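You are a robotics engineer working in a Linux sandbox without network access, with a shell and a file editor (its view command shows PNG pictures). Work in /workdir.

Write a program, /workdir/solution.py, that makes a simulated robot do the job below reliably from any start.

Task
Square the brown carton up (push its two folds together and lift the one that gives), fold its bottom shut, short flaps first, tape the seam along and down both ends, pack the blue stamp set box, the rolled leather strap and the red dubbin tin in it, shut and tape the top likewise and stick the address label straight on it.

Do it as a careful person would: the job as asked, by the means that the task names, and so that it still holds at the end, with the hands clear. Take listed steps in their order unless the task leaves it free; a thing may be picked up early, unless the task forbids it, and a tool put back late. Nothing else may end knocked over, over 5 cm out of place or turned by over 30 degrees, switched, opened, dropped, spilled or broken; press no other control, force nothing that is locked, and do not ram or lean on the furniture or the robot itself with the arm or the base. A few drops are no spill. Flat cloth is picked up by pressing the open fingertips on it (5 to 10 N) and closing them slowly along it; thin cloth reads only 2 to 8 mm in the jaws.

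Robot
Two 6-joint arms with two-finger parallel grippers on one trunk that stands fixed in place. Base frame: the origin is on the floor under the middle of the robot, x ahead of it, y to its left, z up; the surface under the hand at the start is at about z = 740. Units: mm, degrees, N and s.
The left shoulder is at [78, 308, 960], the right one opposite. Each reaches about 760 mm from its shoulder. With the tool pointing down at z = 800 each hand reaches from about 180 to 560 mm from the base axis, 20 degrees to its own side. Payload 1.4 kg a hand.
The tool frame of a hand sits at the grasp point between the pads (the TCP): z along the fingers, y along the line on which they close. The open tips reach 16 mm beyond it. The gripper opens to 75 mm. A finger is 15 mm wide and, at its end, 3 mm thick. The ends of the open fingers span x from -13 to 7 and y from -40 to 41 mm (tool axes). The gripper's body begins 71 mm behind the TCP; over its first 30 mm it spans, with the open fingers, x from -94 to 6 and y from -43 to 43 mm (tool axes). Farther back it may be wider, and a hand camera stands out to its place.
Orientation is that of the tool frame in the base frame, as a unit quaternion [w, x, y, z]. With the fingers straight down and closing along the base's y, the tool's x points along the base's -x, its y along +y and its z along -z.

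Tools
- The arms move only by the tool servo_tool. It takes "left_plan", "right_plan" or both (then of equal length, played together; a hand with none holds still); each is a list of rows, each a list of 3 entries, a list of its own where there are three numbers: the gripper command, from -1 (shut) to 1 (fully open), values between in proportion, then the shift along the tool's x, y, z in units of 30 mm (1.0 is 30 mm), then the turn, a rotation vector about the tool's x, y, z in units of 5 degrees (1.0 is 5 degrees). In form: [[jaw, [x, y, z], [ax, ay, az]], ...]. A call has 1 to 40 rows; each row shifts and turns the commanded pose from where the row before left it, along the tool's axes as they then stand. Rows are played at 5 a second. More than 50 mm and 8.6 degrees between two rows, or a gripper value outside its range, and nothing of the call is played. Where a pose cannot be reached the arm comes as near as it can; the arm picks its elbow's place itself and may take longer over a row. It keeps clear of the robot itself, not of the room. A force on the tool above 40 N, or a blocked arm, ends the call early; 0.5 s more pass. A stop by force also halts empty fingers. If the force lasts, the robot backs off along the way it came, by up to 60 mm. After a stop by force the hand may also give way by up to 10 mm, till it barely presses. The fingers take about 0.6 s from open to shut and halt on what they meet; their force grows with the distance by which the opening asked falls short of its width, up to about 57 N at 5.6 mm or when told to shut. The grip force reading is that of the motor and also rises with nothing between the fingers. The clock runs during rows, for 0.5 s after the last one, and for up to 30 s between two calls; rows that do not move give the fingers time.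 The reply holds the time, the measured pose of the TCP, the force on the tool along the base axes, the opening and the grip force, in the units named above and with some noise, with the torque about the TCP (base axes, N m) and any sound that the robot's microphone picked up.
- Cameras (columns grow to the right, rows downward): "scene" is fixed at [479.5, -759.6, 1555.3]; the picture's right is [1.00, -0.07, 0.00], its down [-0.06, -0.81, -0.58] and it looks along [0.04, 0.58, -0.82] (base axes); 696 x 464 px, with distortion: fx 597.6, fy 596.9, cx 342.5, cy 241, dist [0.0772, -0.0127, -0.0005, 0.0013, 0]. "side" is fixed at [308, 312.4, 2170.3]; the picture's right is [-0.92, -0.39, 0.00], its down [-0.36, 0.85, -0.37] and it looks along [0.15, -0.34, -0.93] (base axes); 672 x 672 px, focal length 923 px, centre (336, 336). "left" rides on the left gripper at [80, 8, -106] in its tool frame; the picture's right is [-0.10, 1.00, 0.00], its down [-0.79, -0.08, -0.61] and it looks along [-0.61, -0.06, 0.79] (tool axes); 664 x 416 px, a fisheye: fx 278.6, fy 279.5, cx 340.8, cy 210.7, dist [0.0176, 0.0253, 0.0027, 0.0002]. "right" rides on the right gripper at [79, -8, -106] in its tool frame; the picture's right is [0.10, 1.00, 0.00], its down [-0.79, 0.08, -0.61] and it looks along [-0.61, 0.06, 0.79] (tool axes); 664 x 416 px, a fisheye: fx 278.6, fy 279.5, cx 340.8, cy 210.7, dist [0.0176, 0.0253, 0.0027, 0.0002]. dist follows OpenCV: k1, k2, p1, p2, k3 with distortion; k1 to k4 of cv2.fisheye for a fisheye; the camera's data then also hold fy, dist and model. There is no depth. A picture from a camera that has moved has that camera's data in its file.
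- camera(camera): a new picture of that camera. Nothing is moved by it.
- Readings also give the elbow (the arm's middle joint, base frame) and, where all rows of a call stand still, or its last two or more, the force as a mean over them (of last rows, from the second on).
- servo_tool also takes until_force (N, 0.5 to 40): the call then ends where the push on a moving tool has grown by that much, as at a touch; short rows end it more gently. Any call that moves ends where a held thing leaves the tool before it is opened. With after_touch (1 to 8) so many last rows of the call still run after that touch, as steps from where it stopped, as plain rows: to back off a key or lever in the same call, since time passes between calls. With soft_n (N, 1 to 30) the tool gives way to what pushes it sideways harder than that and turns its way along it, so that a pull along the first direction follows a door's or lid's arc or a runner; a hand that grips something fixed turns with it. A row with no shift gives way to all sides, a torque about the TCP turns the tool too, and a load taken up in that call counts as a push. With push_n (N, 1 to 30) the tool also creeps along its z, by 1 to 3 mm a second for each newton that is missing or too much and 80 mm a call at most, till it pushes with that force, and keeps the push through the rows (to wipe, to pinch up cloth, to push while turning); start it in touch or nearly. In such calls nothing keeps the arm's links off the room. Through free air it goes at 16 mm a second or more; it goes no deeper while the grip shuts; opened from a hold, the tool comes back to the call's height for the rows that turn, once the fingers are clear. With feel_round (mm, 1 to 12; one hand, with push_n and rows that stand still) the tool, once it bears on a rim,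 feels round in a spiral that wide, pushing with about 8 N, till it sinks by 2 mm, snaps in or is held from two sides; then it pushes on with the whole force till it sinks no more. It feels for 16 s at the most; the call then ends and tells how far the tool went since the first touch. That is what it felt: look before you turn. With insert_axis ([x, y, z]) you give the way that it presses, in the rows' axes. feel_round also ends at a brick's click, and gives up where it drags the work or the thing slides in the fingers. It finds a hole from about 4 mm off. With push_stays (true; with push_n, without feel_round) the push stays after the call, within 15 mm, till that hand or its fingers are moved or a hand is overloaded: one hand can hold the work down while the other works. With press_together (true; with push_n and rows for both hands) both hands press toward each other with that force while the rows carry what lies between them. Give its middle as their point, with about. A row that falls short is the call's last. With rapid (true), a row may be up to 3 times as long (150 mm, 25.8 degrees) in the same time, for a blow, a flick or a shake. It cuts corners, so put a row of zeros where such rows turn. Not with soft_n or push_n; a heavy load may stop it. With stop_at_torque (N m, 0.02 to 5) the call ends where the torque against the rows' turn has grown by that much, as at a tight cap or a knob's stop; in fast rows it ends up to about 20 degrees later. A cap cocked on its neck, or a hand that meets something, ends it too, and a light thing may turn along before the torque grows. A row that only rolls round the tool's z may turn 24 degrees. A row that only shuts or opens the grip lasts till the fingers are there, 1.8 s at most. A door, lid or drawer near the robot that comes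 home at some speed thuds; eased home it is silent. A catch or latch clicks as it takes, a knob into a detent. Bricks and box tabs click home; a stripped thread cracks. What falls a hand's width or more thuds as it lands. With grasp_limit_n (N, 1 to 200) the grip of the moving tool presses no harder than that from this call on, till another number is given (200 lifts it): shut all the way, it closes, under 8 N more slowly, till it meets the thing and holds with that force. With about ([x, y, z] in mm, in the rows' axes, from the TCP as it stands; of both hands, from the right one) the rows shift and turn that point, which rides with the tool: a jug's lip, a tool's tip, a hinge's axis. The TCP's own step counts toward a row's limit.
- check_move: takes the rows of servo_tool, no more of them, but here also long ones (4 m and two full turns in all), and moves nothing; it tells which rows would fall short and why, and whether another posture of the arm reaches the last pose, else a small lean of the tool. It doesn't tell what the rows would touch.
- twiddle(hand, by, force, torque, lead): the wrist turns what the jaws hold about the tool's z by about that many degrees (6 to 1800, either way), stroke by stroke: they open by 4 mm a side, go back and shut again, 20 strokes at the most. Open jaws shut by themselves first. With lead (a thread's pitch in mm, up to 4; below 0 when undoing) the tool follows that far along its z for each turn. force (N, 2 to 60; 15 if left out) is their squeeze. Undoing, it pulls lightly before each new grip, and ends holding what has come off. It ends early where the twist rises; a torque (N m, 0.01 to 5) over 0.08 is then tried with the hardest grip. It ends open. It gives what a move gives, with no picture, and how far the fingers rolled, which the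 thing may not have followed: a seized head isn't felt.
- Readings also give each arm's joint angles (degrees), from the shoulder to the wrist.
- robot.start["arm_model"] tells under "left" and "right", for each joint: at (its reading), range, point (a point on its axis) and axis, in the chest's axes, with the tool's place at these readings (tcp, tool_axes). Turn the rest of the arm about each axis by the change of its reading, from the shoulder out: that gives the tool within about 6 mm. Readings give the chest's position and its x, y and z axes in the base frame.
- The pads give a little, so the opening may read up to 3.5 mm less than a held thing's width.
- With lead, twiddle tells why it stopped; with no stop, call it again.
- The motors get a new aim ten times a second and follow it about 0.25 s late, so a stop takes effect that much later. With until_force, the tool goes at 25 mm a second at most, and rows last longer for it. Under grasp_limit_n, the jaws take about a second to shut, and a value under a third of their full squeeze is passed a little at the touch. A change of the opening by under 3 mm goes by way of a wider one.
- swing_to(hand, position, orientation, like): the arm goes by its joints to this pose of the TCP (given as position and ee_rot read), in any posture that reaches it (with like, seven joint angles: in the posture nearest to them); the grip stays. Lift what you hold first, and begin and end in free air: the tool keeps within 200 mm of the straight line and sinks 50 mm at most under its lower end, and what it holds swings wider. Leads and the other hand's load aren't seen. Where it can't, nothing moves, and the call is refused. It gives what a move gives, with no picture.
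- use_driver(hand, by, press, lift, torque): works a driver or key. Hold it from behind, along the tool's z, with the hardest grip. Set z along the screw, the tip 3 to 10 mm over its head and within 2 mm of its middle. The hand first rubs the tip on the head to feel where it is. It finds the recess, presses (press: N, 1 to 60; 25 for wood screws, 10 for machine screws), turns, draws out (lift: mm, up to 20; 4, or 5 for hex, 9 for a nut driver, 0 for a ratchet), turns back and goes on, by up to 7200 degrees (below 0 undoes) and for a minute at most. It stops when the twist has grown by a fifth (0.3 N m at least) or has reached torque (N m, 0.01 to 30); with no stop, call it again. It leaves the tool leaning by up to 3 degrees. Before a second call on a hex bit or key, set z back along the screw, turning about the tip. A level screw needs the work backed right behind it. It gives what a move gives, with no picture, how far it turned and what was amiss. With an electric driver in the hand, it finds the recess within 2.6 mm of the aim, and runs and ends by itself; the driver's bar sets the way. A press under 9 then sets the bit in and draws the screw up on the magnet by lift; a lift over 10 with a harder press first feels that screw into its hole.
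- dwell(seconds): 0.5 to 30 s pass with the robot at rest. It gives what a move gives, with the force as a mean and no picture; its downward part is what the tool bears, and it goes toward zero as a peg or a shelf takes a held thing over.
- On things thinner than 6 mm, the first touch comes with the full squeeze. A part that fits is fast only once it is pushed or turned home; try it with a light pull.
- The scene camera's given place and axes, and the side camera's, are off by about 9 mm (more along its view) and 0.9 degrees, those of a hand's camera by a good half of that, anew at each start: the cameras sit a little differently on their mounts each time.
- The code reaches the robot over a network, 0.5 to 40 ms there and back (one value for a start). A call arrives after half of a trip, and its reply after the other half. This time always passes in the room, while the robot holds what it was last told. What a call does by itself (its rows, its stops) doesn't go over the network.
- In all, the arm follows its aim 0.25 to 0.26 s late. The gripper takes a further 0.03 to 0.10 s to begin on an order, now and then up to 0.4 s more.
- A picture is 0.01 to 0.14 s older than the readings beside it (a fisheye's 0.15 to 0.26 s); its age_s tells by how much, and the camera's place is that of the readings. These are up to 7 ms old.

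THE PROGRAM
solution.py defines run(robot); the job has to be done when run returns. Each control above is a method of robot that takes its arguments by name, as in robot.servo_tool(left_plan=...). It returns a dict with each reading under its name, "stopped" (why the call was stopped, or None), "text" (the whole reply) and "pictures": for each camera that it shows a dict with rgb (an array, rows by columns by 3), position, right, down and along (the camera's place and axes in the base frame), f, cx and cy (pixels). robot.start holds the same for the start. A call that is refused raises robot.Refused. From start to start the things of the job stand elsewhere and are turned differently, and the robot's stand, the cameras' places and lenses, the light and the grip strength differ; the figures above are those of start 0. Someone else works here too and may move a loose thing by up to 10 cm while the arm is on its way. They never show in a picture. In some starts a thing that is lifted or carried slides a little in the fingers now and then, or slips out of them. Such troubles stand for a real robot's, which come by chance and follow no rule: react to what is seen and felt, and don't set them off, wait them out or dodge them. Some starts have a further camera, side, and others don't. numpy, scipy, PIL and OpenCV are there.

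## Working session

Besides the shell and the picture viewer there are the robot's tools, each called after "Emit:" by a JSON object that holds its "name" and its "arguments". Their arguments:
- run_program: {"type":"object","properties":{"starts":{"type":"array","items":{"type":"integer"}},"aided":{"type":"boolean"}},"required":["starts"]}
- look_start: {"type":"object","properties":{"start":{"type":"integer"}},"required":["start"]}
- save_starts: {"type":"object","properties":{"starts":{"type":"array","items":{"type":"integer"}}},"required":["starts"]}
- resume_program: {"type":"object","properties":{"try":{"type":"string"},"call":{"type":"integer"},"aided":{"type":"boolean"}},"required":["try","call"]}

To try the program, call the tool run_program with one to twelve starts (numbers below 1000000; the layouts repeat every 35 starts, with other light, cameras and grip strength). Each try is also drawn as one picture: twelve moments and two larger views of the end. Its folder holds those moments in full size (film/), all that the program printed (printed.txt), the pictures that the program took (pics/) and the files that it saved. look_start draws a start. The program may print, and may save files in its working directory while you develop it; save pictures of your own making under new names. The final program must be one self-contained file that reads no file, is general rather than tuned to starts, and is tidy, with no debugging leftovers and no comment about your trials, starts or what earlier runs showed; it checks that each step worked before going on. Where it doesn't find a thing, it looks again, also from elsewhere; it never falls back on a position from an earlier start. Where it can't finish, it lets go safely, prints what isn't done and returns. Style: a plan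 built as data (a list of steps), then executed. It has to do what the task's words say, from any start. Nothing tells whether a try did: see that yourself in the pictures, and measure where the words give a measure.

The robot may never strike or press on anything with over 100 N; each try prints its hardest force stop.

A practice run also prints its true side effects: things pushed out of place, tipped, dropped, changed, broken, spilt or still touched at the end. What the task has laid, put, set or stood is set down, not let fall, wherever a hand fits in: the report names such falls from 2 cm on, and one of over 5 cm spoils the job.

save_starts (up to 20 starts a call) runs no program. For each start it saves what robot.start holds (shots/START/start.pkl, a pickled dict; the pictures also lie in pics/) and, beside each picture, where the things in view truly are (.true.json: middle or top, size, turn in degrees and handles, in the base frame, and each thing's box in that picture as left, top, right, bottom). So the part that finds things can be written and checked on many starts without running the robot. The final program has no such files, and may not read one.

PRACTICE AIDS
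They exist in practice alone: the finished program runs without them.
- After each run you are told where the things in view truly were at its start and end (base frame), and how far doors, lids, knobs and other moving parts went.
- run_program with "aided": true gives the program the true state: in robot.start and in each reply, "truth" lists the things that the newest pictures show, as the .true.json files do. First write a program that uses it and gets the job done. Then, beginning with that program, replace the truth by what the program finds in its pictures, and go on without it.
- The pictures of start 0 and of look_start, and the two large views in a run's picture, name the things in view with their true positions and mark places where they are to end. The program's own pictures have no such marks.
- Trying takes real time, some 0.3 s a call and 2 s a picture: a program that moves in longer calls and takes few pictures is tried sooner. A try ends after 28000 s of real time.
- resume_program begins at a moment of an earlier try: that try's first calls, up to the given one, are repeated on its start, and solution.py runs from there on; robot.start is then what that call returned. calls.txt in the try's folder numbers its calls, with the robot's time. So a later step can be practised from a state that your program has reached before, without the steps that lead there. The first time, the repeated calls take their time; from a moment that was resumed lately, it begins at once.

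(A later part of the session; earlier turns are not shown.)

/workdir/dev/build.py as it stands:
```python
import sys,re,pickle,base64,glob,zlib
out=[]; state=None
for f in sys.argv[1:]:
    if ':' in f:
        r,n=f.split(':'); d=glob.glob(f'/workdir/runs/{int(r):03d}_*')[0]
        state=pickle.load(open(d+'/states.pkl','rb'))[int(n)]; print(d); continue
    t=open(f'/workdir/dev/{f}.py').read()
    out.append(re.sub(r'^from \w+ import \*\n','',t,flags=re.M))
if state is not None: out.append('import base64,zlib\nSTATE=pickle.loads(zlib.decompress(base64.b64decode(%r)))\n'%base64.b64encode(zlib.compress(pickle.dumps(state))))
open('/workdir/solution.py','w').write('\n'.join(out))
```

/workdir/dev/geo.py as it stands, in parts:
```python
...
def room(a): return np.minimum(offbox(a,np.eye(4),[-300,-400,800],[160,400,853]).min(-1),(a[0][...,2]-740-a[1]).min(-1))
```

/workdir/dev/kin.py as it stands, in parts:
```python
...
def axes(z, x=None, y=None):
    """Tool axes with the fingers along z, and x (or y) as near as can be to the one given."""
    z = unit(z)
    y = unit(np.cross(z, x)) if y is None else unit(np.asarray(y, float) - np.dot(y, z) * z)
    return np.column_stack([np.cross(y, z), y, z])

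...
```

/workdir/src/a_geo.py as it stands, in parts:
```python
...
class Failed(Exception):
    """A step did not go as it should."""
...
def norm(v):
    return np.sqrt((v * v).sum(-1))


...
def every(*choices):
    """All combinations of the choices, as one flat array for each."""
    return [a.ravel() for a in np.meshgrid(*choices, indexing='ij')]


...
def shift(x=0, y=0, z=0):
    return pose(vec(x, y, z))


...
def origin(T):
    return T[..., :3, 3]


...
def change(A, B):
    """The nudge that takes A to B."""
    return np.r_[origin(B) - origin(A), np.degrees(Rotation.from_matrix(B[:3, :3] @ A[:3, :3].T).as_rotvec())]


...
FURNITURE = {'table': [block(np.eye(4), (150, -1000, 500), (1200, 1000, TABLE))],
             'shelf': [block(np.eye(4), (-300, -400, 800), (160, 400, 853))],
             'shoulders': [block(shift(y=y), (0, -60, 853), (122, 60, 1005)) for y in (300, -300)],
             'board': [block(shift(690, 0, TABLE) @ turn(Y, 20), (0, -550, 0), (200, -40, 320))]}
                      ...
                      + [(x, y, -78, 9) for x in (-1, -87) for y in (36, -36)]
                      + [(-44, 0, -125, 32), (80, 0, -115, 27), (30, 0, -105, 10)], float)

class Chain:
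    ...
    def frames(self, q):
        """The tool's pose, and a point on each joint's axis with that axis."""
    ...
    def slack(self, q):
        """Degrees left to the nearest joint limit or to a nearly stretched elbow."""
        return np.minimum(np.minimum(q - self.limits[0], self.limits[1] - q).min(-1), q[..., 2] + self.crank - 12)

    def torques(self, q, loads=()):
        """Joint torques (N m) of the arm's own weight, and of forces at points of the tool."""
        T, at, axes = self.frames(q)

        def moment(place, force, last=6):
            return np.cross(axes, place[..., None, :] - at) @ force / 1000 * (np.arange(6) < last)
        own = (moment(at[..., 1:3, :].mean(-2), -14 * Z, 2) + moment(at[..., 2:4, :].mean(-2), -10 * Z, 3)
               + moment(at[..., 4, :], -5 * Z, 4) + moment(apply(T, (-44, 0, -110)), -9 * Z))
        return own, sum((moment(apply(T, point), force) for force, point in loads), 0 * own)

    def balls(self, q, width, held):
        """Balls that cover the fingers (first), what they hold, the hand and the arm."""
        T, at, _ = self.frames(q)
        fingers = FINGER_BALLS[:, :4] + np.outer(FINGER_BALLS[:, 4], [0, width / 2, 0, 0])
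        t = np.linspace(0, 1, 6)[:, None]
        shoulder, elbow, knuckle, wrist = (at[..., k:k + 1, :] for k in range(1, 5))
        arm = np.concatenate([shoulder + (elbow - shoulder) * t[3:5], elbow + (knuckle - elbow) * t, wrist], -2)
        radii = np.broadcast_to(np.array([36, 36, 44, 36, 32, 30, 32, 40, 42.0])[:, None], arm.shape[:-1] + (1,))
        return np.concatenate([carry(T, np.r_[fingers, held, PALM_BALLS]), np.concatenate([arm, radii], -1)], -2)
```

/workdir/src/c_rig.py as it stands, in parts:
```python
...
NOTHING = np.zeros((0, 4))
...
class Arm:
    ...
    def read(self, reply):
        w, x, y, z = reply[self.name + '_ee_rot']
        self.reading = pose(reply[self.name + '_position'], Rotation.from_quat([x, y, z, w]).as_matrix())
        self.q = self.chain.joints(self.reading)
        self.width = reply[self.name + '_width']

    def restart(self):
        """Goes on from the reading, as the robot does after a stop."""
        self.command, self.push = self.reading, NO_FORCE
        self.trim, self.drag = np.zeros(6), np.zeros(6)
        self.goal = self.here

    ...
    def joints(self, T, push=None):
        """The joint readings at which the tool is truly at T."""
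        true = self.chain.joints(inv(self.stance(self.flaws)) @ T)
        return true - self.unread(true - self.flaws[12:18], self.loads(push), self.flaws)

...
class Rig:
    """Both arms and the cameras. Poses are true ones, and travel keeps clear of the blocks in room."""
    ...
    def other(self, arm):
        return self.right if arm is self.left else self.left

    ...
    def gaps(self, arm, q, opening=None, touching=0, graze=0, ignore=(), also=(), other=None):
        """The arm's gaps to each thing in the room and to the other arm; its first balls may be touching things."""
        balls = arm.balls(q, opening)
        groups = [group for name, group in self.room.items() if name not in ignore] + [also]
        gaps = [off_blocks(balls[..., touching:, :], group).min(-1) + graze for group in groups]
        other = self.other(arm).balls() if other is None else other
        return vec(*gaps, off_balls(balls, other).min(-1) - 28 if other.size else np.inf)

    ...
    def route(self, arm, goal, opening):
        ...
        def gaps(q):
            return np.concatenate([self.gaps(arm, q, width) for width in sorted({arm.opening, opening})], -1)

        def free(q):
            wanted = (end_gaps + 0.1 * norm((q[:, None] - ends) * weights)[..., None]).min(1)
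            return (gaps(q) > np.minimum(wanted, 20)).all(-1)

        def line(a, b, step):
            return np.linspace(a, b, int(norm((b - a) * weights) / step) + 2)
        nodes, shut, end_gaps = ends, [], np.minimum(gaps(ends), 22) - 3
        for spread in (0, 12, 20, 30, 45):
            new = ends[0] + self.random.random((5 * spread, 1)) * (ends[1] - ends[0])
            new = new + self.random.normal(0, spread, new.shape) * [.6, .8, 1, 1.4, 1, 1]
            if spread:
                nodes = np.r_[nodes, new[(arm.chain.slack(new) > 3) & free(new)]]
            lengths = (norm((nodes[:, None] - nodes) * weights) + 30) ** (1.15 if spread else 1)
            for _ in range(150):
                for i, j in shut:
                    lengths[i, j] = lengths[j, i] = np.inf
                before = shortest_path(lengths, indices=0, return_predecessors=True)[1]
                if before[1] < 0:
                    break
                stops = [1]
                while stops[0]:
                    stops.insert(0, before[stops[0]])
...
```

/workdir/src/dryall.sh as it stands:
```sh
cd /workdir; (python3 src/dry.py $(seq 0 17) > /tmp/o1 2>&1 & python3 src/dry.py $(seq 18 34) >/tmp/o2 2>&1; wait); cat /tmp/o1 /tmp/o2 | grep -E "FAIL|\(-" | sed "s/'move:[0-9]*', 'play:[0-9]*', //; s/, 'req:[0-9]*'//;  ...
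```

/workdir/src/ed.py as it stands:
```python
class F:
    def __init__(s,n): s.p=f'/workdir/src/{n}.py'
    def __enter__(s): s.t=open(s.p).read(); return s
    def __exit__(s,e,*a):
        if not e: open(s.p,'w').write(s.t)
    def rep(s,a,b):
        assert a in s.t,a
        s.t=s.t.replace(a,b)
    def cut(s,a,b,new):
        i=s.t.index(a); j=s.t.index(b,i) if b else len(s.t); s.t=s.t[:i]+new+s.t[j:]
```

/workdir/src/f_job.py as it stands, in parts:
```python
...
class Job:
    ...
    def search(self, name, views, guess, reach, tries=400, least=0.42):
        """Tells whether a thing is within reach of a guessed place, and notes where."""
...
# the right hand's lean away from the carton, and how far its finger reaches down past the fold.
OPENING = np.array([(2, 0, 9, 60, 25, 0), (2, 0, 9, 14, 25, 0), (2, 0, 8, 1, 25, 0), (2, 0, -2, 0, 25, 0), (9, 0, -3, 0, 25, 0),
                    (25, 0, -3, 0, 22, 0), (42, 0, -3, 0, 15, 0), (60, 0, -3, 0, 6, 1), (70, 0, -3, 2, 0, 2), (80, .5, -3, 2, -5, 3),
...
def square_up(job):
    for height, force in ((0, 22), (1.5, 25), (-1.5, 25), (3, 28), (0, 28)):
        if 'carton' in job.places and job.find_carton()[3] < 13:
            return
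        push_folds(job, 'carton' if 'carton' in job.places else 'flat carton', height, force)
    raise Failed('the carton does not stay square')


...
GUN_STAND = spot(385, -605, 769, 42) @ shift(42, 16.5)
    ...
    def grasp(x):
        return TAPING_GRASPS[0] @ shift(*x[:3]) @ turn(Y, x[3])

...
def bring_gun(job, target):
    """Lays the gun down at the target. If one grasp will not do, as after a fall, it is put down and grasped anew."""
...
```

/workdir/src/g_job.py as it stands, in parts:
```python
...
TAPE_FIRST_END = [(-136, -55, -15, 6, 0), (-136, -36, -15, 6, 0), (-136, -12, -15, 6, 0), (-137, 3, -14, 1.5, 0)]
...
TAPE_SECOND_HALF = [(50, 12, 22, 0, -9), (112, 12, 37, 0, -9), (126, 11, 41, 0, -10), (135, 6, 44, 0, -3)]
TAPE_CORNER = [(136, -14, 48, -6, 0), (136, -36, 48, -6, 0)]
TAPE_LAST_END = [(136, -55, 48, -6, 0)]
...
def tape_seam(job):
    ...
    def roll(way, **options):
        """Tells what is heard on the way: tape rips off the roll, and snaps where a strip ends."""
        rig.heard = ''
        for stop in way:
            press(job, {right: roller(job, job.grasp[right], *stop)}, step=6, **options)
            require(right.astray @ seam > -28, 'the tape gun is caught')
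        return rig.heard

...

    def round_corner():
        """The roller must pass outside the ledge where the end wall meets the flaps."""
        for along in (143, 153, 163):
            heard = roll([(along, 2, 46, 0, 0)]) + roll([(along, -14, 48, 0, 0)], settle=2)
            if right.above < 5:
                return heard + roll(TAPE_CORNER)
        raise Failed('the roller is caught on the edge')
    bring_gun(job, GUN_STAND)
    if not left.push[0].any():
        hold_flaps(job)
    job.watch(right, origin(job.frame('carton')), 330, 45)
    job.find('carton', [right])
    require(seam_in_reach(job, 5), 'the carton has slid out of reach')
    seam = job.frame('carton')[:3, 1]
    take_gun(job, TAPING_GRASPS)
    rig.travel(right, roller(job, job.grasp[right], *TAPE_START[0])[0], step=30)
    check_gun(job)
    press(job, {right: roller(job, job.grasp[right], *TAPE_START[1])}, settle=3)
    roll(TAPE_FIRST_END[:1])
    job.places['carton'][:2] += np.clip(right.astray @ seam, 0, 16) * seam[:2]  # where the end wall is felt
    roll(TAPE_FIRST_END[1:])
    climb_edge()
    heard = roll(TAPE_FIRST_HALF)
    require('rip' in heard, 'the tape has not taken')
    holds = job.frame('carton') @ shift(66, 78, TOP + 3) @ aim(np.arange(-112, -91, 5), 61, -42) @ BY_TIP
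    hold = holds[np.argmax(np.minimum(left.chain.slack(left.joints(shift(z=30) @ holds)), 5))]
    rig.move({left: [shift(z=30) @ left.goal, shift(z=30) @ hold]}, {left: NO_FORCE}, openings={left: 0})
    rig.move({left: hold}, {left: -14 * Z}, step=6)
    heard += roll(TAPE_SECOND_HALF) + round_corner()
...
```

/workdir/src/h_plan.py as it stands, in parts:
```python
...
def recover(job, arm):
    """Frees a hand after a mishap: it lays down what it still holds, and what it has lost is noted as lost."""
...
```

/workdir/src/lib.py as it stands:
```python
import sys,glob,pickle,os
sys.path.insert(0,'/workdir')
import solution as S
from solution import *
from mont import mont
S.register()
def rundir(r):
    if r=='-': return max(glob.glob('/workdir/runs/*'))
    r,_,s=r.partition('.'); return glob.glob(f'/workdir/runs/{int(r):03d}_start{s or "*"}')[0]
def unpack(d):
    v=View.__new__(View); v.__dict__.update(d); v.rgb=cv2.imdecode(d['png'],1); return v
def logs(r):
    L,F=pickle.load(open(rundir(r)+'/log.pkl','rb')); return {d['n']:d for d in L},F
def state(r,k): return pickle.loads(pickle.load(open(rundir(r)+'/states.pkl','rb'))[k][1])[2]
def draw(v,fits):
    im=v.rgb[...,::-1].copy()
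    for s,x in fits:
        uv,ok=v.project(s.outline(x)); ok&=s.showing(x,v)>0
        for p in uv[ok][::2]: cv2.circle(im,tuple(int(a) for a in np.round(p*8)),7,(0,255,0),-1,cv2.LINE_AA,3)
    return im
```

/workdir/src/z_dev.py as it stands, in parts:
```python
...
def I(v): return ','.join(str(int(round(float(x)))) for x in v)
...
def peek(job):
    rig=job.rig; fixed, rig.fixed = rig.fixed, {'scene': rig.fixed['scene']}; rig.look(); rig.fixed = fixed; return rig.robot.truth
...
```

View /workdir/v/a.png

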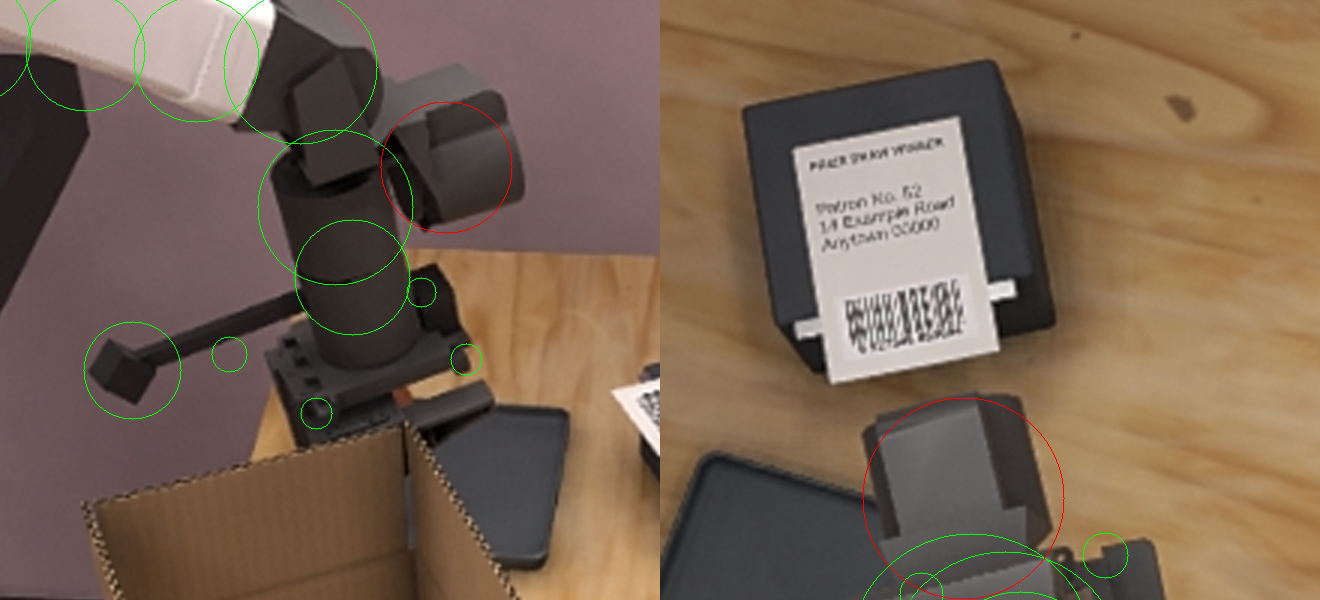

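```bash
cd /workdir/src; cat > /tmp/e.py <<'E'
from ed import *
with F('a_geo') as f:
    f.rep("(30, 0, -105, 10)]","(30, 0, -122, 12)]")
    f.rep("""        T, at, _ = self.frames(q)
        fingers""","""        T, at, axes = self.frames(q)
        fingers""")
    f.rep("""        arm = np.concatenate([shoulder + (elbow - shoulder) * t[3:5], elbow + (knuckle - elbow) * t, wrist], -2)
        radii = np.broadcast_to(np.array([36, 36, 44, 36, 32, 30, 32, 40, 42.0])""","""        motor = wrist + 64 * axes[..., 4:5, :]
        arm = np.concatenate([shoulder + (elbow - shoulder) * t[3:5], elbow + (knuckle - elbow) * t, wrist, motor], -2)
        radii = np.broadcast_to(np.array([36, 36, 44, 36, 32, 30, 32, 40, 42, 38.0])""")
E
python3 - < /tmp/e.py; cd ..
python3 - <<'E'
import glob,re
for f in sorted(glob.glob('/workdir/runs/07[3457]_*/out.txt')):
    L=open(f).read().split('\n'); last=''
    for i,l in enumerate(L):
        if ' see ' in l and 'carton' in l: last=l.split()[3]
        if 'tape_seam l' in l and 'tape_seam l' in L[i-1]:
            s=[]
            for m in L[i+3:i+18]:
                if 'tape_seam' in m or 'Could' in m: break
                g=re.search(r'(press|settle) r eR(\S+)',m)
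                if g: s.append(('s' if g[1]=='settle' else '')+g[2])
            print(f[14:25],','.join(last.split(',')[:3]),' '.join(s[:-3]))
E
```

```text
073_start8/ 481,-245,36 -2,8,-9 4,4,1 3,4,2 s-1,0,-1 -1,-2,3 -2,-3,1 -2,-3,2 3,0,3
074_start19 482,-245,32 -10,-7,-3 -6,5,-9 0,3,1 0,3,0 s1,-1,2 s1,0,0 -1,-3,4 -2,-3,2 -2,-3,1 1,0,3
074_start19 490,-268,37 
074_start19 493,-274,37 -7,-5,-3 -6,5,-7 1,4,0 0,2,-1 1,1,3 -1,2,2 1,0,2 4,5,4
074_start2/ 476,-243,32 -5,-14,-3 -2,-4,-8 -1,-1,-7 -2,-1,-8 s-2,-1,-2 s0,-2,2 -1,-7,8 -3,-7,3 -2,-8,1 1,-5,1
074_start2/ 492,-269,39 -6,-10,-3 -9,3,-18 -2,0,-9 -4,0,-8 s1,-1,-1 0,-4,4 -3,-5,-1 -4,-5,-4 4,-2,0
074_start9/ 482,-243,32 -14,-14,-3 -8,0,-7 -1,3,0 0,4,1 s1,0,0 -2,-5,2 -4,-5,2 -4,-6,2 -1,-3,3
074_start9/ 500,-268,41 -14,-6,-3 -16,9,-15 -2,6,2 -3,5,3 s-2,0,-3 s3,-1,3 1,-5,5 -4,-5,3 -5,-5,4 1,-1,8
075_start3/ 475,-255,33 -8,-11,-3 -1,3,-8 1,2,-4 1,1,-3 s2,0,0 1,-2,3 -1,-3,0 -2,-3,-1 1,0,2
075_start3/ 477,-259,33 -8,-10,-3 -3,4,-9 1,2,-2 0,2,-2 s1,0,0 -1,-3,2 -2,-3,1 -2,-3,0 1,-1,2
075_start3/ 479,-262,34 -7,-10,-3 -2,3,-8 1,3,-3 1,2,-2 s2,0,1 1,-2,4 -2,-4,1 -1,-4,1 2,-1,2
075_start4/ 479,-242,29 -11,-11,-5 -6,7,-13 0,4,-3 -1,3,-2 s0,0,0 -2,-6,3 -3,-6,1 -3,-6,1 0,-2,2
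075_start4/ 481,-246,29 -10,-11,-4 -5,6,-13 0,4,-3 1,4,-2 s0,0,-1 -1,-5,5 -3,-5,1 -3,-6,0 1,-2,2
075_start4/ 483,-251,30 -9,-10,-5 -6,6,-12 1,5,-2 1,4,-2 s0,0,-1 -1,-5,3 -2,-5,1 -3,-5,0 1,-1,1
075_start4/ 485,-255,31 -10,-11,-4 -6,7,-13 1,3,-1 0,3,-1 s1,0,0 -1,-5,4 -3,-5,1 -3,-5,1 1,-1,3
075_start4/ 487,-259,31 -9,-9,-5 -7,5,-12 0,3,0 1,4,0 s0,0,0 0,-5,5 -2,-5,2 -2,-6,1 2,-2,3
075_start6/ 480,-246,31 -11,-11,-4 -4,3,-8 1,4,1 1,3,1 s1,0,0 -1,-3,1 -2,-3,0 -3,-3,1 2,0,3
075_start6/ 496,-268,38 -9,-7,-5 -7,9,-14 2,4,2 1,3,0 s-2,-1,0 2,-1,3 0,-1,1 -1,-1,1 5,3,5
077_start21 479,-237,30 -9,-8,-4 -6,6,-11 0,3,0 -1,2,0 -4,-8,5 -6,-8,3 -6,-9,4 -2,-6,3
077_start28 475,-254,34 -21,14,-20 -4,5,2 3,2,14 2,0,15 s-3,1,-2 s1,-1,1 0,-8,10 -3,-9,10 -4,-8,11 1,-4,13
077_start28 493,-273,39 -5,2,-9 -5,9,-13 5,2,1 4,2,1 s-3,-1,-3
077_start28 493,-275,39 -4,-7,-2 -6,8,-13 6,2,3 4,1,2 s-3,0,-2 s2,-1,4 3,-11,17 17,-13,38 29,-15,57 48,-15,56
077_start28 493,-275,39 -23,14,-30 -6,8,-11 5,3,3 5,2,3 s-5,0,-3
077_start3/ 482,-253,32 -11,-9,-3 -8,6,-13 0,3,-1 -1,2,1 s0,-1,-1 -3,-8,4 -4,-8,3 -5,-8,4 -2,-6,4
077_start3/ 496,-272,38 -11,-8,-3 -12,6,-14 -1,2,-1 -2,1,-1 s0,1,0 -1,-5,4 -3,-5,2 -4,-6,2 0,-2,4
077_start8/ 488,-243,33 -8,-7,-3 -6,6,-12 0,4,-2 -2,2,1 s-1,-1,0 -3,-6,1 -4,-7,0 -5,-7,1 0,-5,3
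077_start8/ 459,-228,31 -8,-11,-2 -4,3,-9 0,0,-2 -1,0,-3 s1,0,1 -2,-5,3 -2,-5,0 -2,-6,-1 2,-2,1
```

```bash
cd /workdir/src; cat > /tmp/e.py <<'E'
from ed import *
with F('g_job') as f:
    f.rep("""TAPE_CORNER = [(136, -14, 48, -6, 0), (136, -36, 48, -6, 0)]""","""TAPE_CORNER = [(136, -17, 48, -6, 0), (136, -36, 48, -6, 0)]""")
    f.cut("    def round_corner():","    bring_gun(job, GUN_STAND)",'''    def feel_wall(stop, outward):
        """Presses the roller on an end wall, and notes the carton where that is felt."""
        heard = roll([stop])
        job.places['carton'][:2] += np.clip(right.astray @ outward, -16, 0) * outward[:2]
        return heard

    def round_corner():
        """The roller must pass outside the ledge where the end wall meets the flaps, and stay under it."""
        heard = ''
        for along in (143, 153, 163):
            heard += roll([(along, 2, 46, 0, 0)]) + roll([(along, -17, 48, 0, 0)], settle=2)
            if right.above < 6:
                heard += feel_wall(TAPE_CORNER[0], seam)
                if right.above < 11:
                    return heard + roll(TAPE_CORNER[1:])
        raise Failed('the roller is caught on the edge')
''')
    f.rep("""    roll(TAPE_FIRST_END[:1])
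    job.places['carton'][:2] += np.clip(right.astray @ seam, 0, 16) * seam[:2]  # where the end wall is felt
""","""    feel_wall(TAPE_FIRST_END[0], -seam)
""")
E
python3 - < /tmp/e.py; cat ed.py; grep -n "bring_gun(job, GUN_STAND)" -B3 g_job.py; cd ..; sed -n 9,112p runs/077_start28/out.txt | cut -c1-125 | sed 's/   */ /g' | grep -v "push_fold\|withdraw" | head -70
```

```text
class F:
    def __init__(s,n): s.p=f'/workdir/src/{n}.py'
    def __enter__(s): s.t=open(s.p).read(); return s
    def __exit__(s,e,*a):
        if not e: open(s.p,'w').write(s.t)
    def rep(s,a,b):
        assert a in s.t,a
        s.t=s.t.replace(a,b)
    def cut(s,a,b,new):
        i=s.t.index(a); j=s.t.index(b,i) if b else len(s.t); s.t=s.t[:i]+new+s.t[j:]
148-                if right.above < 11:
149-                    return heard + roll(TAPE_CORNER[1:])
150-        raise Failed('the roller is caught on the edge')
151:    bring_gun(job, GUN_STAND)
 see 56 flat carton 423,-232,11 ev 58,63 
 62 go l e3,-3,2,-1,-1,0 F-2,3,4 w0/36 r e3,-2,1,0,-1,0 F2,-8,4 w21/0
 63 go l e2,-3,2,-1,-1,0 F-3,18,11 w0/36 r e1,-1,-1,-1,0,-1 F3,-21,0 w20/0
 64 go l e2,-2,2,-1,-1,0 F-6,21,13 w0/36 r e-1,-2,-3,-1,0,-1 F6,-24,0 w19/0
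 65 go l e2,-1,2,-1,0,0 F-2,8,11 w0/36 r e1,-2,1,0,0,0 F2,-11,0 w21/0
 66 go l e2,0,2,-1,0,0 F-3,12,14 w0/36 r e13,-20,10,-5,-3,-1 F4,-14,3 w20/0
 67 go l e3,-2,2,-1,0,0 F1,2,5 w0/37 r e0,-3,0,-1,0,1 F-3,1,6 w21/0
 68 go l e3,0,0,0,-1,0 F0,0,-1 w0/37 r e1,2,1,0,-1,1 F0,0,-2 w21/0
 see 75 carton 440,-321,10,88,0,-1,-1,-1 ev 62 | 421,-231,742 y-80 t0
 see 82 carton 440,-322,10,88,0,-1,-1,0 ev 64 | 421,-231,742 y-80 t0
 89 go l e2,-3,3,-1,-1,0 F-2,4,4 w0/39 r e3,-2,1,0,-1,0 F0,-7,6 w26/0
 90 go l e1,-4,2,-1,0,-1 F-7,22,14 w0/39 r e1,0,-1,0,1,-1 F5,-26,0 w24/0
 91 STOP stopped in row 5 (right hand): the arm was blocked (hand on something outside); the commanded pose is now the mea
 91 go l e0,0,0,0,0,0 F-2,5,7 w0/39 r e0,0,0,0,0,0 F0,-2,0 w26/0
Could not square the carton up: the move was stopped: stopped in row 5 (right hand): the arm was blocked (hand on something o
 see 104 carton 428,-330,7,88,3,0,4,0 ev 56 | 414,-240,742 y-83 t0
 see 111 carton 427,-323,6,88,0,3,1,3 ev 57 | 414,-240,742 y-83 t0
 118 go l e-1,-3,-1,0,0,0 F-2,2,1 w0/39 r e-2,2,1,1,1,0 F-1,-7,10 w18/1
 119 go l e-2,-3,-2,0,0,0 F-1,12,6 w0/38 r e-5,17,0,3,2,0 F1,-15,1 w20/7
 120 go l e-2,-2,-2,0,0,0 F-3,16,7 w0/38 r e-6,16,-3,3,2,1 F3,-20,-1 w19/9
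 121 go l e-2,-1,-2,0,0,0 F-3,4,6 w0/38 r e-4,15,2,4,2,0 F-1,-4,-1 w18/2
 122 go l e-2,-1,-2,0,0,0 F-2,6,7 w0/38 r e7,-7,-1,-1,-2,1 F3,-12,2 w19/6
 123 go l e-1,-2,-2,0,0,1 F3,-1,3 w0/39 r e-6,20,7,6,1,0 F1,-4,11 w18/0
 124 go l e1,-2,0,0,-1,-1 F0,0,-2 w0/38 r e-1,10,-3,3,0,1 F1,0,0 w18/0
 see 131 carton 426,-323,7,88,0,2,0,3 ev 55 | 413,-239,742 y-83 t0
 see 138 carton 426,-323,7,89,-1,-1,0,4 ev 57 | 413,-239,742 y-83 t0
 145 go l e-1,-3,-1,0,0,-1 F-2,2,1 w0/37 r e-1,2,1,1,1,-1 F1,-8,10 w22/0
 146 go l e-3,-4,-2,0,0,-1 F-2,13,6 w0/37 r e-4,18,2,3,2,0 F2,-19,2 w23/9
 147 go l e-3,-3,-2,0,0,-1 F-4,18,7 w0/37 r e-7,17,-1,3,2,0 F4,-23,-1 w24/10
 148 go l e-2,-2,-2,0,0,-1 F-1,4,4 w0/37 r e-5,15,4,4,2,-1 F-1,-4,-1 w22/2
 149 go l e-2,-2,-2,0,0,0 F-2,3,5 w0/37 r e7,-5,0,0,-1,1 F4,-11,3 w22/4
 150 go l e-1,-2,-2,0,0,0 F3,-2,3 w0/38 r e-5,19,7,5,1,0 F-3,0,10 w21/0
 151 go l e0,-1,0,0,-1,-1 F1,-1,-1 w0/37 r e-1,11,-3,3,0,1 F1,0,-2 w21/0
 see 158 carton 425,-323,7,88,-2,0,-1,4 ev 55 | 411,-239,742 y-82 t0
 see 165 carton 425,-323,7,88,-2,-1,-1,4 ev 54 | 411,-239,742 y-82 t0
 172 go l e0,-2,0,-1,0,0 F-2,4,3 w0/38 r e3,-1,1,0,-1,0 F1,-5,5 w15/1
 173 go l e-1,-3,0,0,0,0 F-5,20,11 w0/37 r e0,1,-1,-1,0,1 F2,-24,0 w12/0
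 174 STOP stopped in row 4 (right hand): the arm was blocked (hand on something outside); the commanded pose is now the me
 174 go l e0,0,0,0,0,0 F0,4,3 w0/37 r e0,0,0,0,0,0 F0,-2,0 w14/0
Could not square the carton up: the move was stopped: stopped in row 4 (right hand): the arm was blocked (hand on something o
 see 187 carton 421,-329,6,90,-2,-1,-4,4 ev 65 | 408,-241,742 y-83 t0
 see 194 carton 420,-328,5,88,-6,1,-6,7 ev 59 | 408,-241,742 y-83 t0
 201 go l e0,0,0,0,0,0 F-3,5,4 w0/36 r e-1,2,0,1,0,0 F2,-9,9 w17/0
 202 go l e-1,-1,-1,0,1,0 F-4,19,12 w0/36 r e-1,4,-1,0,1,0 F6,-24,2 w15/0
 203 go l e-1,0,-1,0,1,0 F-4,20,14 w0/37 r e-2,3,-3,0,1,1 F2,-23,1 w15/0
 204 go l e-1,1,-1,0,1,0 F-1,10,9 w0/36 r e-1,2,1,1,0,0 F-2,-6,1 w16/0
 205 go l e-1,2,-2,1,1,1 F-1,8,8 w0/36 r e0,6,4,3,0,0 F1,-10,6 w17/0
 206 go l e-1,2,-2,0,1,1 F0,5,8 w0/37 r e2,7,4,3,0,0 F3,-5,3 w17/0
 207 go l e-1,-4,0,-1,1,0 F1,0,-3 w0/36 r e1,4,7,2,1,1 F1,-1,6 w17/0
 208 lean_over r e1,3,8,1,1,1 F1,-2,12 w16/0
 209 lean_over l e1,-3,1,0,-1,0 F1,-2,-1 w0/36
 210 lean_over r e-4,0,9,1,2,0 F0,-4,9 w16/0
 212 lean_over r e-1,4,3,2,2,0 F-2,0,0 w17/0
 213 lean_over r e1,1,3,2,1,0 F-2,1,0 w17/0
 see 220 carton 435,-279,24,0,1,1,-4,2 ev 67 | 432,-276,742 y-66 t0
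DONE 1 square the carton up call 221 t=298
 see 226 tape gun 503,-602,-7 ev 86,98 
 228 take_gun r e-4,8,-2,2,1,0 F0,0,2 w60/0
 231 take_gun r e1,-1,0,0,0,0 F2,-2,-1 w22/50
 232 take_gun r eR-1,-2,7 F-2,2,-3 w22/50
 234 settle r eR0,0,1 F3,-3,-5 w22/49
 235 lay_gun r eR0,3,1 F-1,1,-4 w22/50
 236 lay_gun r e1,3,0,1,0,1 F0,0,1 w50/0
 237 lay_gun r e1,2,-1,1,0,1 F0,0,-1 w50/0
 see 241 tape gun 403,-562,43 ev 82,98 
DONE 2 lay the tape gun ready call 242 t=320
 see 249 carton 435,-279,24,0,1,0,-3,2 ev 69 | 432,-276,742 y-66 t0
 see 256 carton 434,-276,24,-2,2,1,-3,2 ev 57 | 432,-276,742 y-66 t0
 259 carry_car l e-1,-3,1,-1,0,0 F0,3,1 w75/0 r e-1,6,1,2,1,-1 F3,-3,-1 w75/0
 261 carry_car l e0,0,0,0,1,0 F-1,4,2 w75/0 r e1,-2,1,0,0,0 F3,-3,0 w75/0
```

```bash
cd /workdir; python3 - <<'E'
import glob,re
for f in sorted(glob.glob('/workdir/runs/0[67]?_*/out.txt')):
    L=open(f).read().split('\n'); s=[]
    for i,l in enumerate(L):
        if 'push_fold' in l and 'push_fold' in L[i-1]:
            g=[re.findall(r'e(-?\d+),(-?\d+),(-?\d+)\S* F\S+?,\S+?,(\S+) w\d+/(\d+)',m) for m in L[i+1:i+4]]
            try: s.append(f"l{g[1][0][1]} r{g[1][1][1]}/{g[1][1][4]}"+('B' if 'STOP' in L[i+3] else ''))
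            except: s.append('B')
    if s: print(f[14:25],' | '.join(s))
E
```

```text
060_start12 l-4 r-4/0
060_start2/ l-1 r2/0
066_start17 l0 r3/0
066_start20 l-2 r5/0
066_start32 l-3 r-5/0 | l3 r3/45
066_start5/ l-3 r0/0
072_start19 l-1 r2/0
072_start23 l-2 r0/0
072_start7/ l-2 r1/0
072_start8/ l0 r0/0 | l-2 r0/0 | l2 r7/44
074_start19 l-1 r3/0
074_start2/ l-2 r0/0
074_start28 l-2 r0/0
074_start9/ l0 r1/0
075_start28 l-3 r1/0 | l-4 r0/0B | l-3 r2/0
075_start3/ l-2 r0/0
075_start4/ l0 r1/0
075_start6/ l-1 r0/0
077_start21 l-1 r4/0
077_start28 l-3 r-1/0 | l-4 r0/0B | l-3 r17/7 | l-4 r18/9 | l-3 r1/0B | l-1 r4/0
077_start3/ l-3 r1/0
077_start8/ l-2 r1/0
```

```bash
cd /workdir/src; cat > /tmp/e.py <<'E'
from ed import *
with F('f_job') as f:
    f.rep("(2, 0, 9, 60, 25, 0), (2, 0, 9, 14, 25, 0), (2, 0, 8, 1, 25, 0)","(2, 0, 12, 60, 25, 0), (2, 0, 12, 14, 25, 0), (2, 0, 11, 1, 25, 0)")
    f.rep("((0, 22), (1.5, 25), (-1.5, 25), (3, 28), (0, 28))","((0, 22), (1.5, 23), (-1.5, 23), (3, 23), (0, 27))")
E
python3 - < /tmp/e.py; cd ..; python3 src/build.py retry=1 trace=1-19; tail -12 runs/048_start21/out.txt | cut -c1-200; tail -3 runs/048_start21/calls.txt | cut -c1-200; cat src/dry.py | cut -c1-220; sh src/dryall.sh 20
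```

```text
  see 186 tape gun 413,-573,42 ev 94,98 
Could not tape the bottom: the tape gun sits askew.
Could not free the right hand: the move was stopped: stopped in row 1 (right hand): the held thing left the tool; the commanded pose is now the measured one.
  see 200 carton 476,-234,31,0,90,90,90,90 ev 47  | 400,-283,876 y-59 t90 babf=77 fbf=78 ftf=2 lw=87
Could not tape the bottom: the right hand has no room to work.
  see 207 carton 476,-234,31,0,90,90,90,90 ev 46  | 400,-283,876 y-59 t90 babf=76 fbf=78 ftf=2 lw=87
Could not tape the bottom: the right hand has no room to work.
  see 214 carton 476,-234,31,0,90,90,90,90 ev 45  | 400,-282,876 y-59 t90 babf=76 fbf=77 ftf=2 lw=87
Could not tape the bottom: the right hand has no room to work.
  see 221 carton 476,-234,32,0,90,90,90,90 ev 46  | 400,-282,876 y-59 t90 babf=76 fbf=77 ftf=2 lw=87
Could not tape the bottom: the right hand has no room to work.
FAIL 223 Failed('gave up') ['require:23']
226 303.8 s camera
227 303.8 s camera
228 303.8 s camera
# dry.py START.. : the plan on a kinematic stand-in with perfect sight
from lib import *
sys.path.insert(0,'/workdir/dev'); from lay import truth
import traceback,time
class Fake:
    class Refused(Exception): pass
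    def __init__(s,st):
        s.start=pickle.load(open(f'/workdir/shots/{st}/start.pkl','rb')); s.t=0
        s.T={h:Arm(h,s.start).reading for h in('left','right')}; s.w={h:75 for h in s.T}
    def out(s):
        d={'stopped':None,'heard':'rip, '*12+'snap'}; s.t+=.5
        for h,T in s.T.items():
            x,y,z,w=Rotation.from_matrix(T[:3,:3]).as_quat(); d.update({h+'_position':T[:3,3],h+'_ee_rot':[w,x,y,z],h+'_width':s.w[h]})
        return d
    def servo_tool(s,**k):
        for h in s.T:
            for j,p,r in k.get(h+'_plan',[]):
                assert norm(np.array(p))<50/30 and norm(np.array(r))<8.6/5 and -1<=j<=1
                s.T[h]=s.T[h]@nudge(np.eye(4),np.r_[np.array(p)*30,np.array(r)*5]); s.w[h]=(j+1)*37.5
        s.t+=max(len(k.get(h+'_plan',[])) for h in s.T)/5
        return s.out()
    def dwell(s,seconds): s.t+=seconds-.5; return s.out()
def layout(st):
    P=pickle.load(open('/workdir/src/layouts.pkl','rb'))[st%35]; return P
def search(s,name,views,guess,reach,tries=0,least=0):
    s.note(name,s.places.get(name,s.lay.get(name))); return True
Job.search=search; Rig.look=lambda s,*a,**k:[]; S.calibrate=lambda *a:[99]; S.STIFFNESS=S.STIFFNESS*1e4; S.FRICTION=S.FRICTION*0
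HARD=('reach','room','free way')
def req(c,m):
    if not c and any(h in m for h in HARD): raise Failed(m)
S.require=req
exec(open('/workdir/src/dry_extra.py').read())
choose=Rig.choose; play=Rig.play; V='v' in sys.argv
def choose2(s,arm,paths,cost=0,**c):
    try: k=choose(s,arm,paths,cost,**c)
    except Failed:
        e=s.rate(arm,paths,**c); k=e.argmax(); q=arm.joints(paths[k])
        if V: print('    best',k,round(e[k]),'slack',I(arm.chain.slack(q)),'gap',I(s.gaps(arm,q,**c).min(-1)),[n for n in [*s.room,'also','arm'] if n not in c.get('ignore',())][s.gaps(arm,q,**c).min(0).argmin()],(''))
        raise
    f=traceback.extract_stack()[-2]; e=s.rate(arm,paths[k:k+1],**c)[0]
    if e<s.worst.get('ease',(99,))[0]: s.worst['ease']=(round(e),arm.name[0],f.name)
    if V and f.name!='watch': print('    choose',f.name,arm.name,k,'of',len(paths),'ease',round(s.rate(arm,paths[k:k+1],**c)[0]))
    return k
def play2(s,paths,*a,**k):
    f=[f for f in traceback.extract_stack()[:-1] if f.name not in('move','jaws','settle')][-1]
    Q={arm:arm.joints(np.array(p)) for arm,p in paths.items()}; B={arm:arm.balls(Q.get(arm),arm.opening) for arm in s.arms}
    for arm,q in Q.items():
        for key,val in (('slack',arm.chain.slack(q).min()),('arms',off_balls(B[arm],B[s.other(arm)]).min()),('room',off_blocks(B[arm][:,-22:],[b for n,g in s.room.items() if n!='carton' for b in g]).min())):
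            if val<s.worst.get(key,(99,))[0]: s.worst[key]=(round(val),arm.name[0],f.lineno)
    play(s,paths,*a,**k)
Rig.choose=choose2; Rig.play=play2
for st in [int(a) for a in sys.argv[1:] if a.isdigit()]:
    r=Fake(st); job=Job(r); job.lay=layout(st); o=[]; t0=time.time()
    try:
        for k,(name,step,*args) in enumerate((PLAN+TIDYING)[:int(os.environ.get('N',99))]):
            job.rig.worst={}; step(job,*args); w=job.rig.worst
            if V: print(k,name,round(r.t),w)
            o+=[f'{k}:{n}{v}' for n,v in w.items() if v[0]<{'slack':1,'arms':3,'room':1,'ease':1}[n]]
        print(st,'ok',round(r.t),'s cpu',round(time.time()-t0),*o)
    except Exception as e: print(st,'FAIL',k,repr(e),[f'{f.name}:{f.lineno}' for f in traceback.extract_tb(e.__traceback__)[1:] if f.name[-1]!='2'],*o)
2 ok 669 s cpu 21 1:ease(-2, r, opening_paths)
10 ok 735 s cpu 22 1:room(-1, l, 1200)
12 FAIL 7 Failed(the left hand finds no free way) [put_carton:1229, find_carton:1098, watch:1023, travel:538, route:533]
17 ok 651 s cpu 15 11:room(-6, l, 1445)
21 FAIL 6 Failed(the right hand finds no free way) [put_carton:1229, find_carton:1098, watch:1023, travel:538, route:533]
23 ok 731 s cpu 20 1:room(-1, l, 1192)
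28 ok 656 s cpu 18 11:room(-2, l, 1445)
33
```

```bash
cd /workdir; cat >> src/dry_extra.py <<'E'
route=Rig.route
def route2(s,arm,goal,opening):
    try: return route(s,arm,goal,opening)
    except Failed:
        if 'v' in sys.argv:
            q=arm.joints(np.array([arm.goal,goal])); print('route',arm.name,[*s.room,'also','arm']); print(q,arm.chain.slack(q),s.gaps(arm,q,opening),origin(arm.goal),origin(goal),origin(s.other(arm).goal),sep='\n')
        raise
Rig.route=route2
E
N=8 python3 src/dry.py 12 v | tail -10; N=7 python3 src/dry.py 21 v | tail -10
```

```text
route left ['table', 'shelf', 'shoulders', 'board', 'label', 'tray', 'stamp set box', 'dubbin tin', 'leather strap', 'carton', 'tape gun', 'also', 'arm']
[[-34.7  65.8   8.3 -65.3 -49.4 -58.2]
 [-55.2  41.3 -40.9  51.7   4.1 -57.1]]
[22.7 23.3]
[[  6.6 127.8  44.9 191.8  66.2  50.2  39.8  33.1  92.9  25.9 318.5   inf 267.1]
 [229.3 192.   50.1 363.5 312.9 315.6 320.1 306.9 315.8  62.2 331.    inf 122.3]]
[ 399.  -126.7  795.7]
[ 347.5 -174.4  999.9]
[ 558.9 -444.8  795.9]
12 FAIL 7 Failed('the left hand finds no free way') ['put_carton:1229', 'find_carton:1098', 'watch:1023', 'travel:538', 'route:533']
    choose come right 0 of 1 ease 13
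    choose come right 0 of 1 ease 13
  spy rips 144 12
5 tape the bottom 258 {'ease': (13, 'r', 'come'), 'slack': (11, 'r', 545), 'arms': (7, 'r', 545), 'room': (26, 'r', 1309)}
    choose carrying_paths left 114 of 144 ease 25
    choose carrying_paths right 17 of 30 ease 9
    choose carrying_paths left 114 of 144 ease 25
    choose carrying_paths right 17 of 30 ease 9
6 lay the carton on its side 289 {'ease': (9, 'r', 'carrying_paths'), 'slack': (8, 'r', 545), 'room': (27, 'l', 1274)}
21 ok 289 s cpu 6
```

```bash
cd /workdir/src; cat > /tmp/e.py <<'E'
from ed import *
with F('c_rig') as f:
    f.rep("""        for spread in (0, 12, 20, 30, 45):
            new = ends[0] + self.random.random((5 * spread, 1)) * (ends[1] - ends[0])
            new = new + self.random.normal(0, spread, new.shape) * [.6, .8, 1, 1.4, 1, 1]
            if spread:
                nodes = np.r_[nodes, new[(arm.chain.slack(new) > 3) & free(new)]]
            lengths = (norm((nodes[:, None] - nodes) * weights) + 30) ** (1.15 if spread else 1)
""","""        for new in batches():
            if new.size:
                nodes = np.r_[nodes, new[(arm.chain.slack(new) > 3) & free(new)]]
            lengths = (norm((nodes[:, None] - nodes) * weights) + 30) ** (1.15 if new.size else 1)
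""")
    f.rep("""            return np.linspace(a, b, int(norm((b - a) * weights) / step) + 2)
""","""            return np.linspace(a, b, int(norm((b - a) * weights) / step) + 2)

        def batches():
            \"\"\"No stops at first, then stops over and behind both ends, then stops farther and farther off the line.\"\"\"
            yield NOTHING
            up, back = every((10, 60, 120, 200), (0, 60, 120))
            yield np.concatenate([arm.joints(shift(z=up) @ T @ shift(z=-back)) for T in (arm.goal, goal)])
            for spread in (12, 20, 30, 45):
                on_line = ends[0] + self.random.random((5 * spread, 1)) * (ends[1] - ends[0])
                yield on_line + self.random.normal(0, spread, on_line.shape) * [.6, .8, 1, 1.4, 1, 1]
""")
E
python3 - < /tmp/e.py; cd ..; python3 src/build.py retry=1 trace=1-19;  sh src/dryall.sh 20; sed -n 186,200p runs/048_start21/calls.txt; grep DONE runs/048_start21/out.txt
```

```text
2 ok 675 s cpu 14 1:ease(-2, r, opening_paths)
10 ok 752 s cpu 22 1:room(-1, l, 1207)
21 ok 673 s cpu 16 8:ease(-3, r, stow)
23 ok 699 s cpu 20 1:room(-1, l, 1199)
32 FAIL 6 Failed(the right hand finds no free way) [put_carton:1236, find_carton:1105, watch:1030, travel:545, route:540]
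34
186 259.1 s camera
187 261.4 s servo_tool
188 262.1 s servo_tool
189 263.8 s servo_tool
190 265.4 s servo_tool
191 271.0 s servo_tool
192 272.1 s dwell
193 272.1 s camera
194 274.0 s dwell
195 274.7 s servo_tool
196 277.3 s servo_tool
197 278.4 s dwell
198 278.4 s camera
199 278.4 s camera
200 278.4 s camera
DONE 0 find the things call 49 t=79
DONE 1 square the carton up call 83 t=130
DONE 2 lay the tape gun ready call 99 t=149
DONE 3 stand the carton bottom up call 124 t=188
DONE 4 fold the bottom shut call 171 t=248
```

```bash
cd /workdir; cat src/dry_extra.py | head -28 | cut -c1-200; for i in 1 2 3; do N=7 python3 src/dry.py 32 21 v | grep -A10 "^route" | cut -c1-170; done
```

```text
S.check_gun=lambda job:None
HARD=HARD+('no place',)
jaws0=Rig.jaws
def jaws2(s,o,force=200): jaws0(s,{a:50 if force==20 else w for a,w in o.items()},force)
Rig.jaws=jaws2
S.is_packed=lambda job,name:(job.watch(job.right,apply(job.frame('carton'),(0,0,-15)),320,4),True)[1]
def bare(job):
    box=job.frame('carton')
    for arm,side in zip(job.rig.arms,(1,-1)): job.watch(arm,apply(box,(0,side*70,TOP)),300,50,side*box[:3,1])
    return np.zeros(1)
S.bare_spots=bare
class Blank:
    colours={'white':0}
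    def sample(s,*a): return np.zeros(1),1
S.study=lambda v:v; Rig.look=lambda s,*a,**k:[Blank()]; Job.match=lambda s,sh,v,g,*a:(1,g)
RND=np.random.default_rng(int(time.time()))
def cal(rig,views):
    for a in rig.arms: a.flaws=USUAL_FLAWS+RND.normal(size=22)*FLAW_SPREAD*0.8; a.goal=a.here
    return [99]
S.calibrate=cal
note0=Job.note
def note2(s,name,place,shape=None):
    who=[f.name for f in traceback.extract_stack()[-3:]]; place=np.array(place,float)
    if 'carry_carton' in who: place[:3]+=RND.normal(size=3)*(4,3,1.5)
    if 'folded' in who and place[4]==20: place[:3]+=RND.uniform(.3,1.1)*np.array((22,10,8) if s.shapes[name] is UPRIGHT else (14,-5,6))
    note0(s,name,place,shape)
Job.note=note2
route=Rig.route
```

```bash
cd /workdir; cat > src/x_gun2.py <<'E'
def exp(job):
    rig=job.rig; lay=lay_gun
    rig.robot.n=195
    for a in rig.arms: a.read(rig.robot.start); a.restart()
    job.left.opening=75; job.right.opening=0; job.grasp={}
    rig.room.update(FURNITURE); rig.heard=''
    def lay2(j,T):
        lay(j,T); t=peek(j).get('red tape gun',{}); print('laid',rig.robot.n,I(origin(T)),I(T[2,:3]*100),'grasp',I(change(np.eye(4),j.grasp[j.right])),t.get('centre'),t.get('yaw'),t.get('tilt'))
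    globals()['lay_gun']=lay2
    t=peek(job).get('red tape gun',{}); print(t)
    del rig.room['tape gun']
    for a in rig.arms[::-1]: recover(job,a)
    bring_gun(job,GUN_STAND)
E
python3 src/build.py from=48.21:5 exp=gun2 trace=1-19
```

```text
resume 048_start21 171
```

Emit:
{"name": "resume_program", "arguments": {"try": "048_start21", "call": 195, "aided": true}}

```text
start 21: the program ran to its end; ended at 308 s after 22 calls; force stops 0; side effects: none; picture: runs/078_start21/film.png
truly, at the start (base frame, mm): brown carton middle [530.0, -219.0, 742.0], turned -101.0 degrees; blue stamp set box middle [521.0, 53.0, 762.0], turned -93.0 degrees; brown carton inside top [486.0, -210.0, 828.0], turned -101.0 degrees; rolled leather strap middle [436.0, 101.0, 760.0], turned -93.0 degrees; red dubbin tin middle [431.0, 15.0, 764.0], turned -93.0 degrees; address label middle [665.0, 54.0, 815.0], turned -65.0 degrees; brown carton front bottom flap middle [438.0, -201.0, 742.0], turned to 0.0 degrees (shut 90.0, open 0.0); brown carton left bottom flap middle [448.0, -167.0, 749.0], turned to 0.0 degrees (shut 90.0, open 0.0); brown carton back bottom flap middle [406.0, -368.0, 752.0], turned to 0.0 degrees (shut 90.0, open 0.0); brown carton right bottom flap middle [403.0, -403.0, 745.0], turned to -0.0 degrees (shut 90.0, open 0.0); brown carton left wall middle [537.0, -184.0, 749.0], turned to 2.0 degrees (shut 90.0, open 0.0); brown carton back wall middle [498.0, -386.0, 752.0], turned to 178.0 degrees (shut 90.0, open 0.0); brown carton right wall middle [491.0, -420.0, 745.0], turned to 2.0 degrees (shut 90.0, open 0.0); brown carton left top flap middle [625.0, -201.0, 749.0], turned to 0.0 degrees (shut 90.0, open 0.0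); brown carton front top flap middle [622.0, -236.0, 742.0], turned to 0.0 degrees (shut 90.0, open 0.0); brown carton back top flap middle [590.0, -403.0, 752.0], turned to 0.0 degrees (shut 90.0, open 0.0)
truly, at the end (base frame, mm): brown carton middle [400.0, -282.0, 876.0], turned -59.0 degrees; blue stamp set box middle [521.0, 53.0, 762.0], turned -93.0 degrees; brown carton inside top [474.0, -237.0, 921.0], turned -59.0 degrees; rolled leather strap middle [436.0, 101.0, 760.0], turned -93.0 degrees; red dubbin tin middle [431.0, 15.0, 764.0], turned -93.0 degrees; address label middle [665.0, 54.0, 815.0], turned -65.0 degrees; red tape gun middle [675.0, -604.0, 789.0], turned 114.0 degrees; brown carton front top flap middle [401.0, -281.0, 783.0], turned to 1.8 degrees (shut 90.0, open 0.0)
truly, parts that move: brown carton front bottom flap turns from 90 (shut) to 0 (open) degrees: 0 at the start, 0 to 90.3 on the way, 52.9 at the end; brown carton left bottom flap turns from 90 (shut) to 0 (open) degrees: 0 at the start, 0 to 95 on the way, 88.9 at the end; brown carton back bottom flap turns from 90 (shut) to 0 (open) degrees: 0 at the start, 0 to 90.3 on the way, 53 at the end; brown carton right bottom flap turns from 90 (shut) to 0 (open) degrees: -0 at the start, -0 to 100.9 on the way, 88.9 at the end; brown carton left wall turns from 90 (shut) to 0 (open) degrees: 2 at the start, 2 to 135 on the way, 87.9 at the end; brown carton back wall turns from 90 (shut) to 0 (open) degrees: 178 at the start, 45 to 178 on the way, 92.1 at the end; brown carton right wall turns from 90 (shut) to 0 (open) degrees: 2 at the start, 2 to 135 on the way, 87.9 at the end; brown carton left top flap turns from 90 (shut) to 0 (open) degrees: 0 at the start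, 0 to 0 on the way, 0 at the end
```

```bash
cd /workdir; cut -c1-260 runs/078*/out.txt | head -50
```

```text
{}
    198 withdraw r e2,0,1,0,-1,0 F-3,2,-2 w0/43
    201 withdraw l e-3,2,-9,2,1,0 F-3,3,-2 w75/0
  see 207 tape gun 406,-580,51 ev 0,-29 4,-18 4,-18 0,-34 NO
  see 207 tape gun 331,-637,90 ev 6,-8 30,91 26,75 0,16 
  see 212 tape gun 324,-644,90 ev 8,-31 19,-9 24,-15 8,-29 NO
  see 212 tape gun 205,-734,18 ev 0,49 7,90 13,69 33,67 
FAIL 212 Failed('the right hand has no room to work') ['exp:2044', 'bring_gun:1397', 'take_gun:1315', 'approach:1097', 'come:1312', 'choose:494', 'require:25']
```

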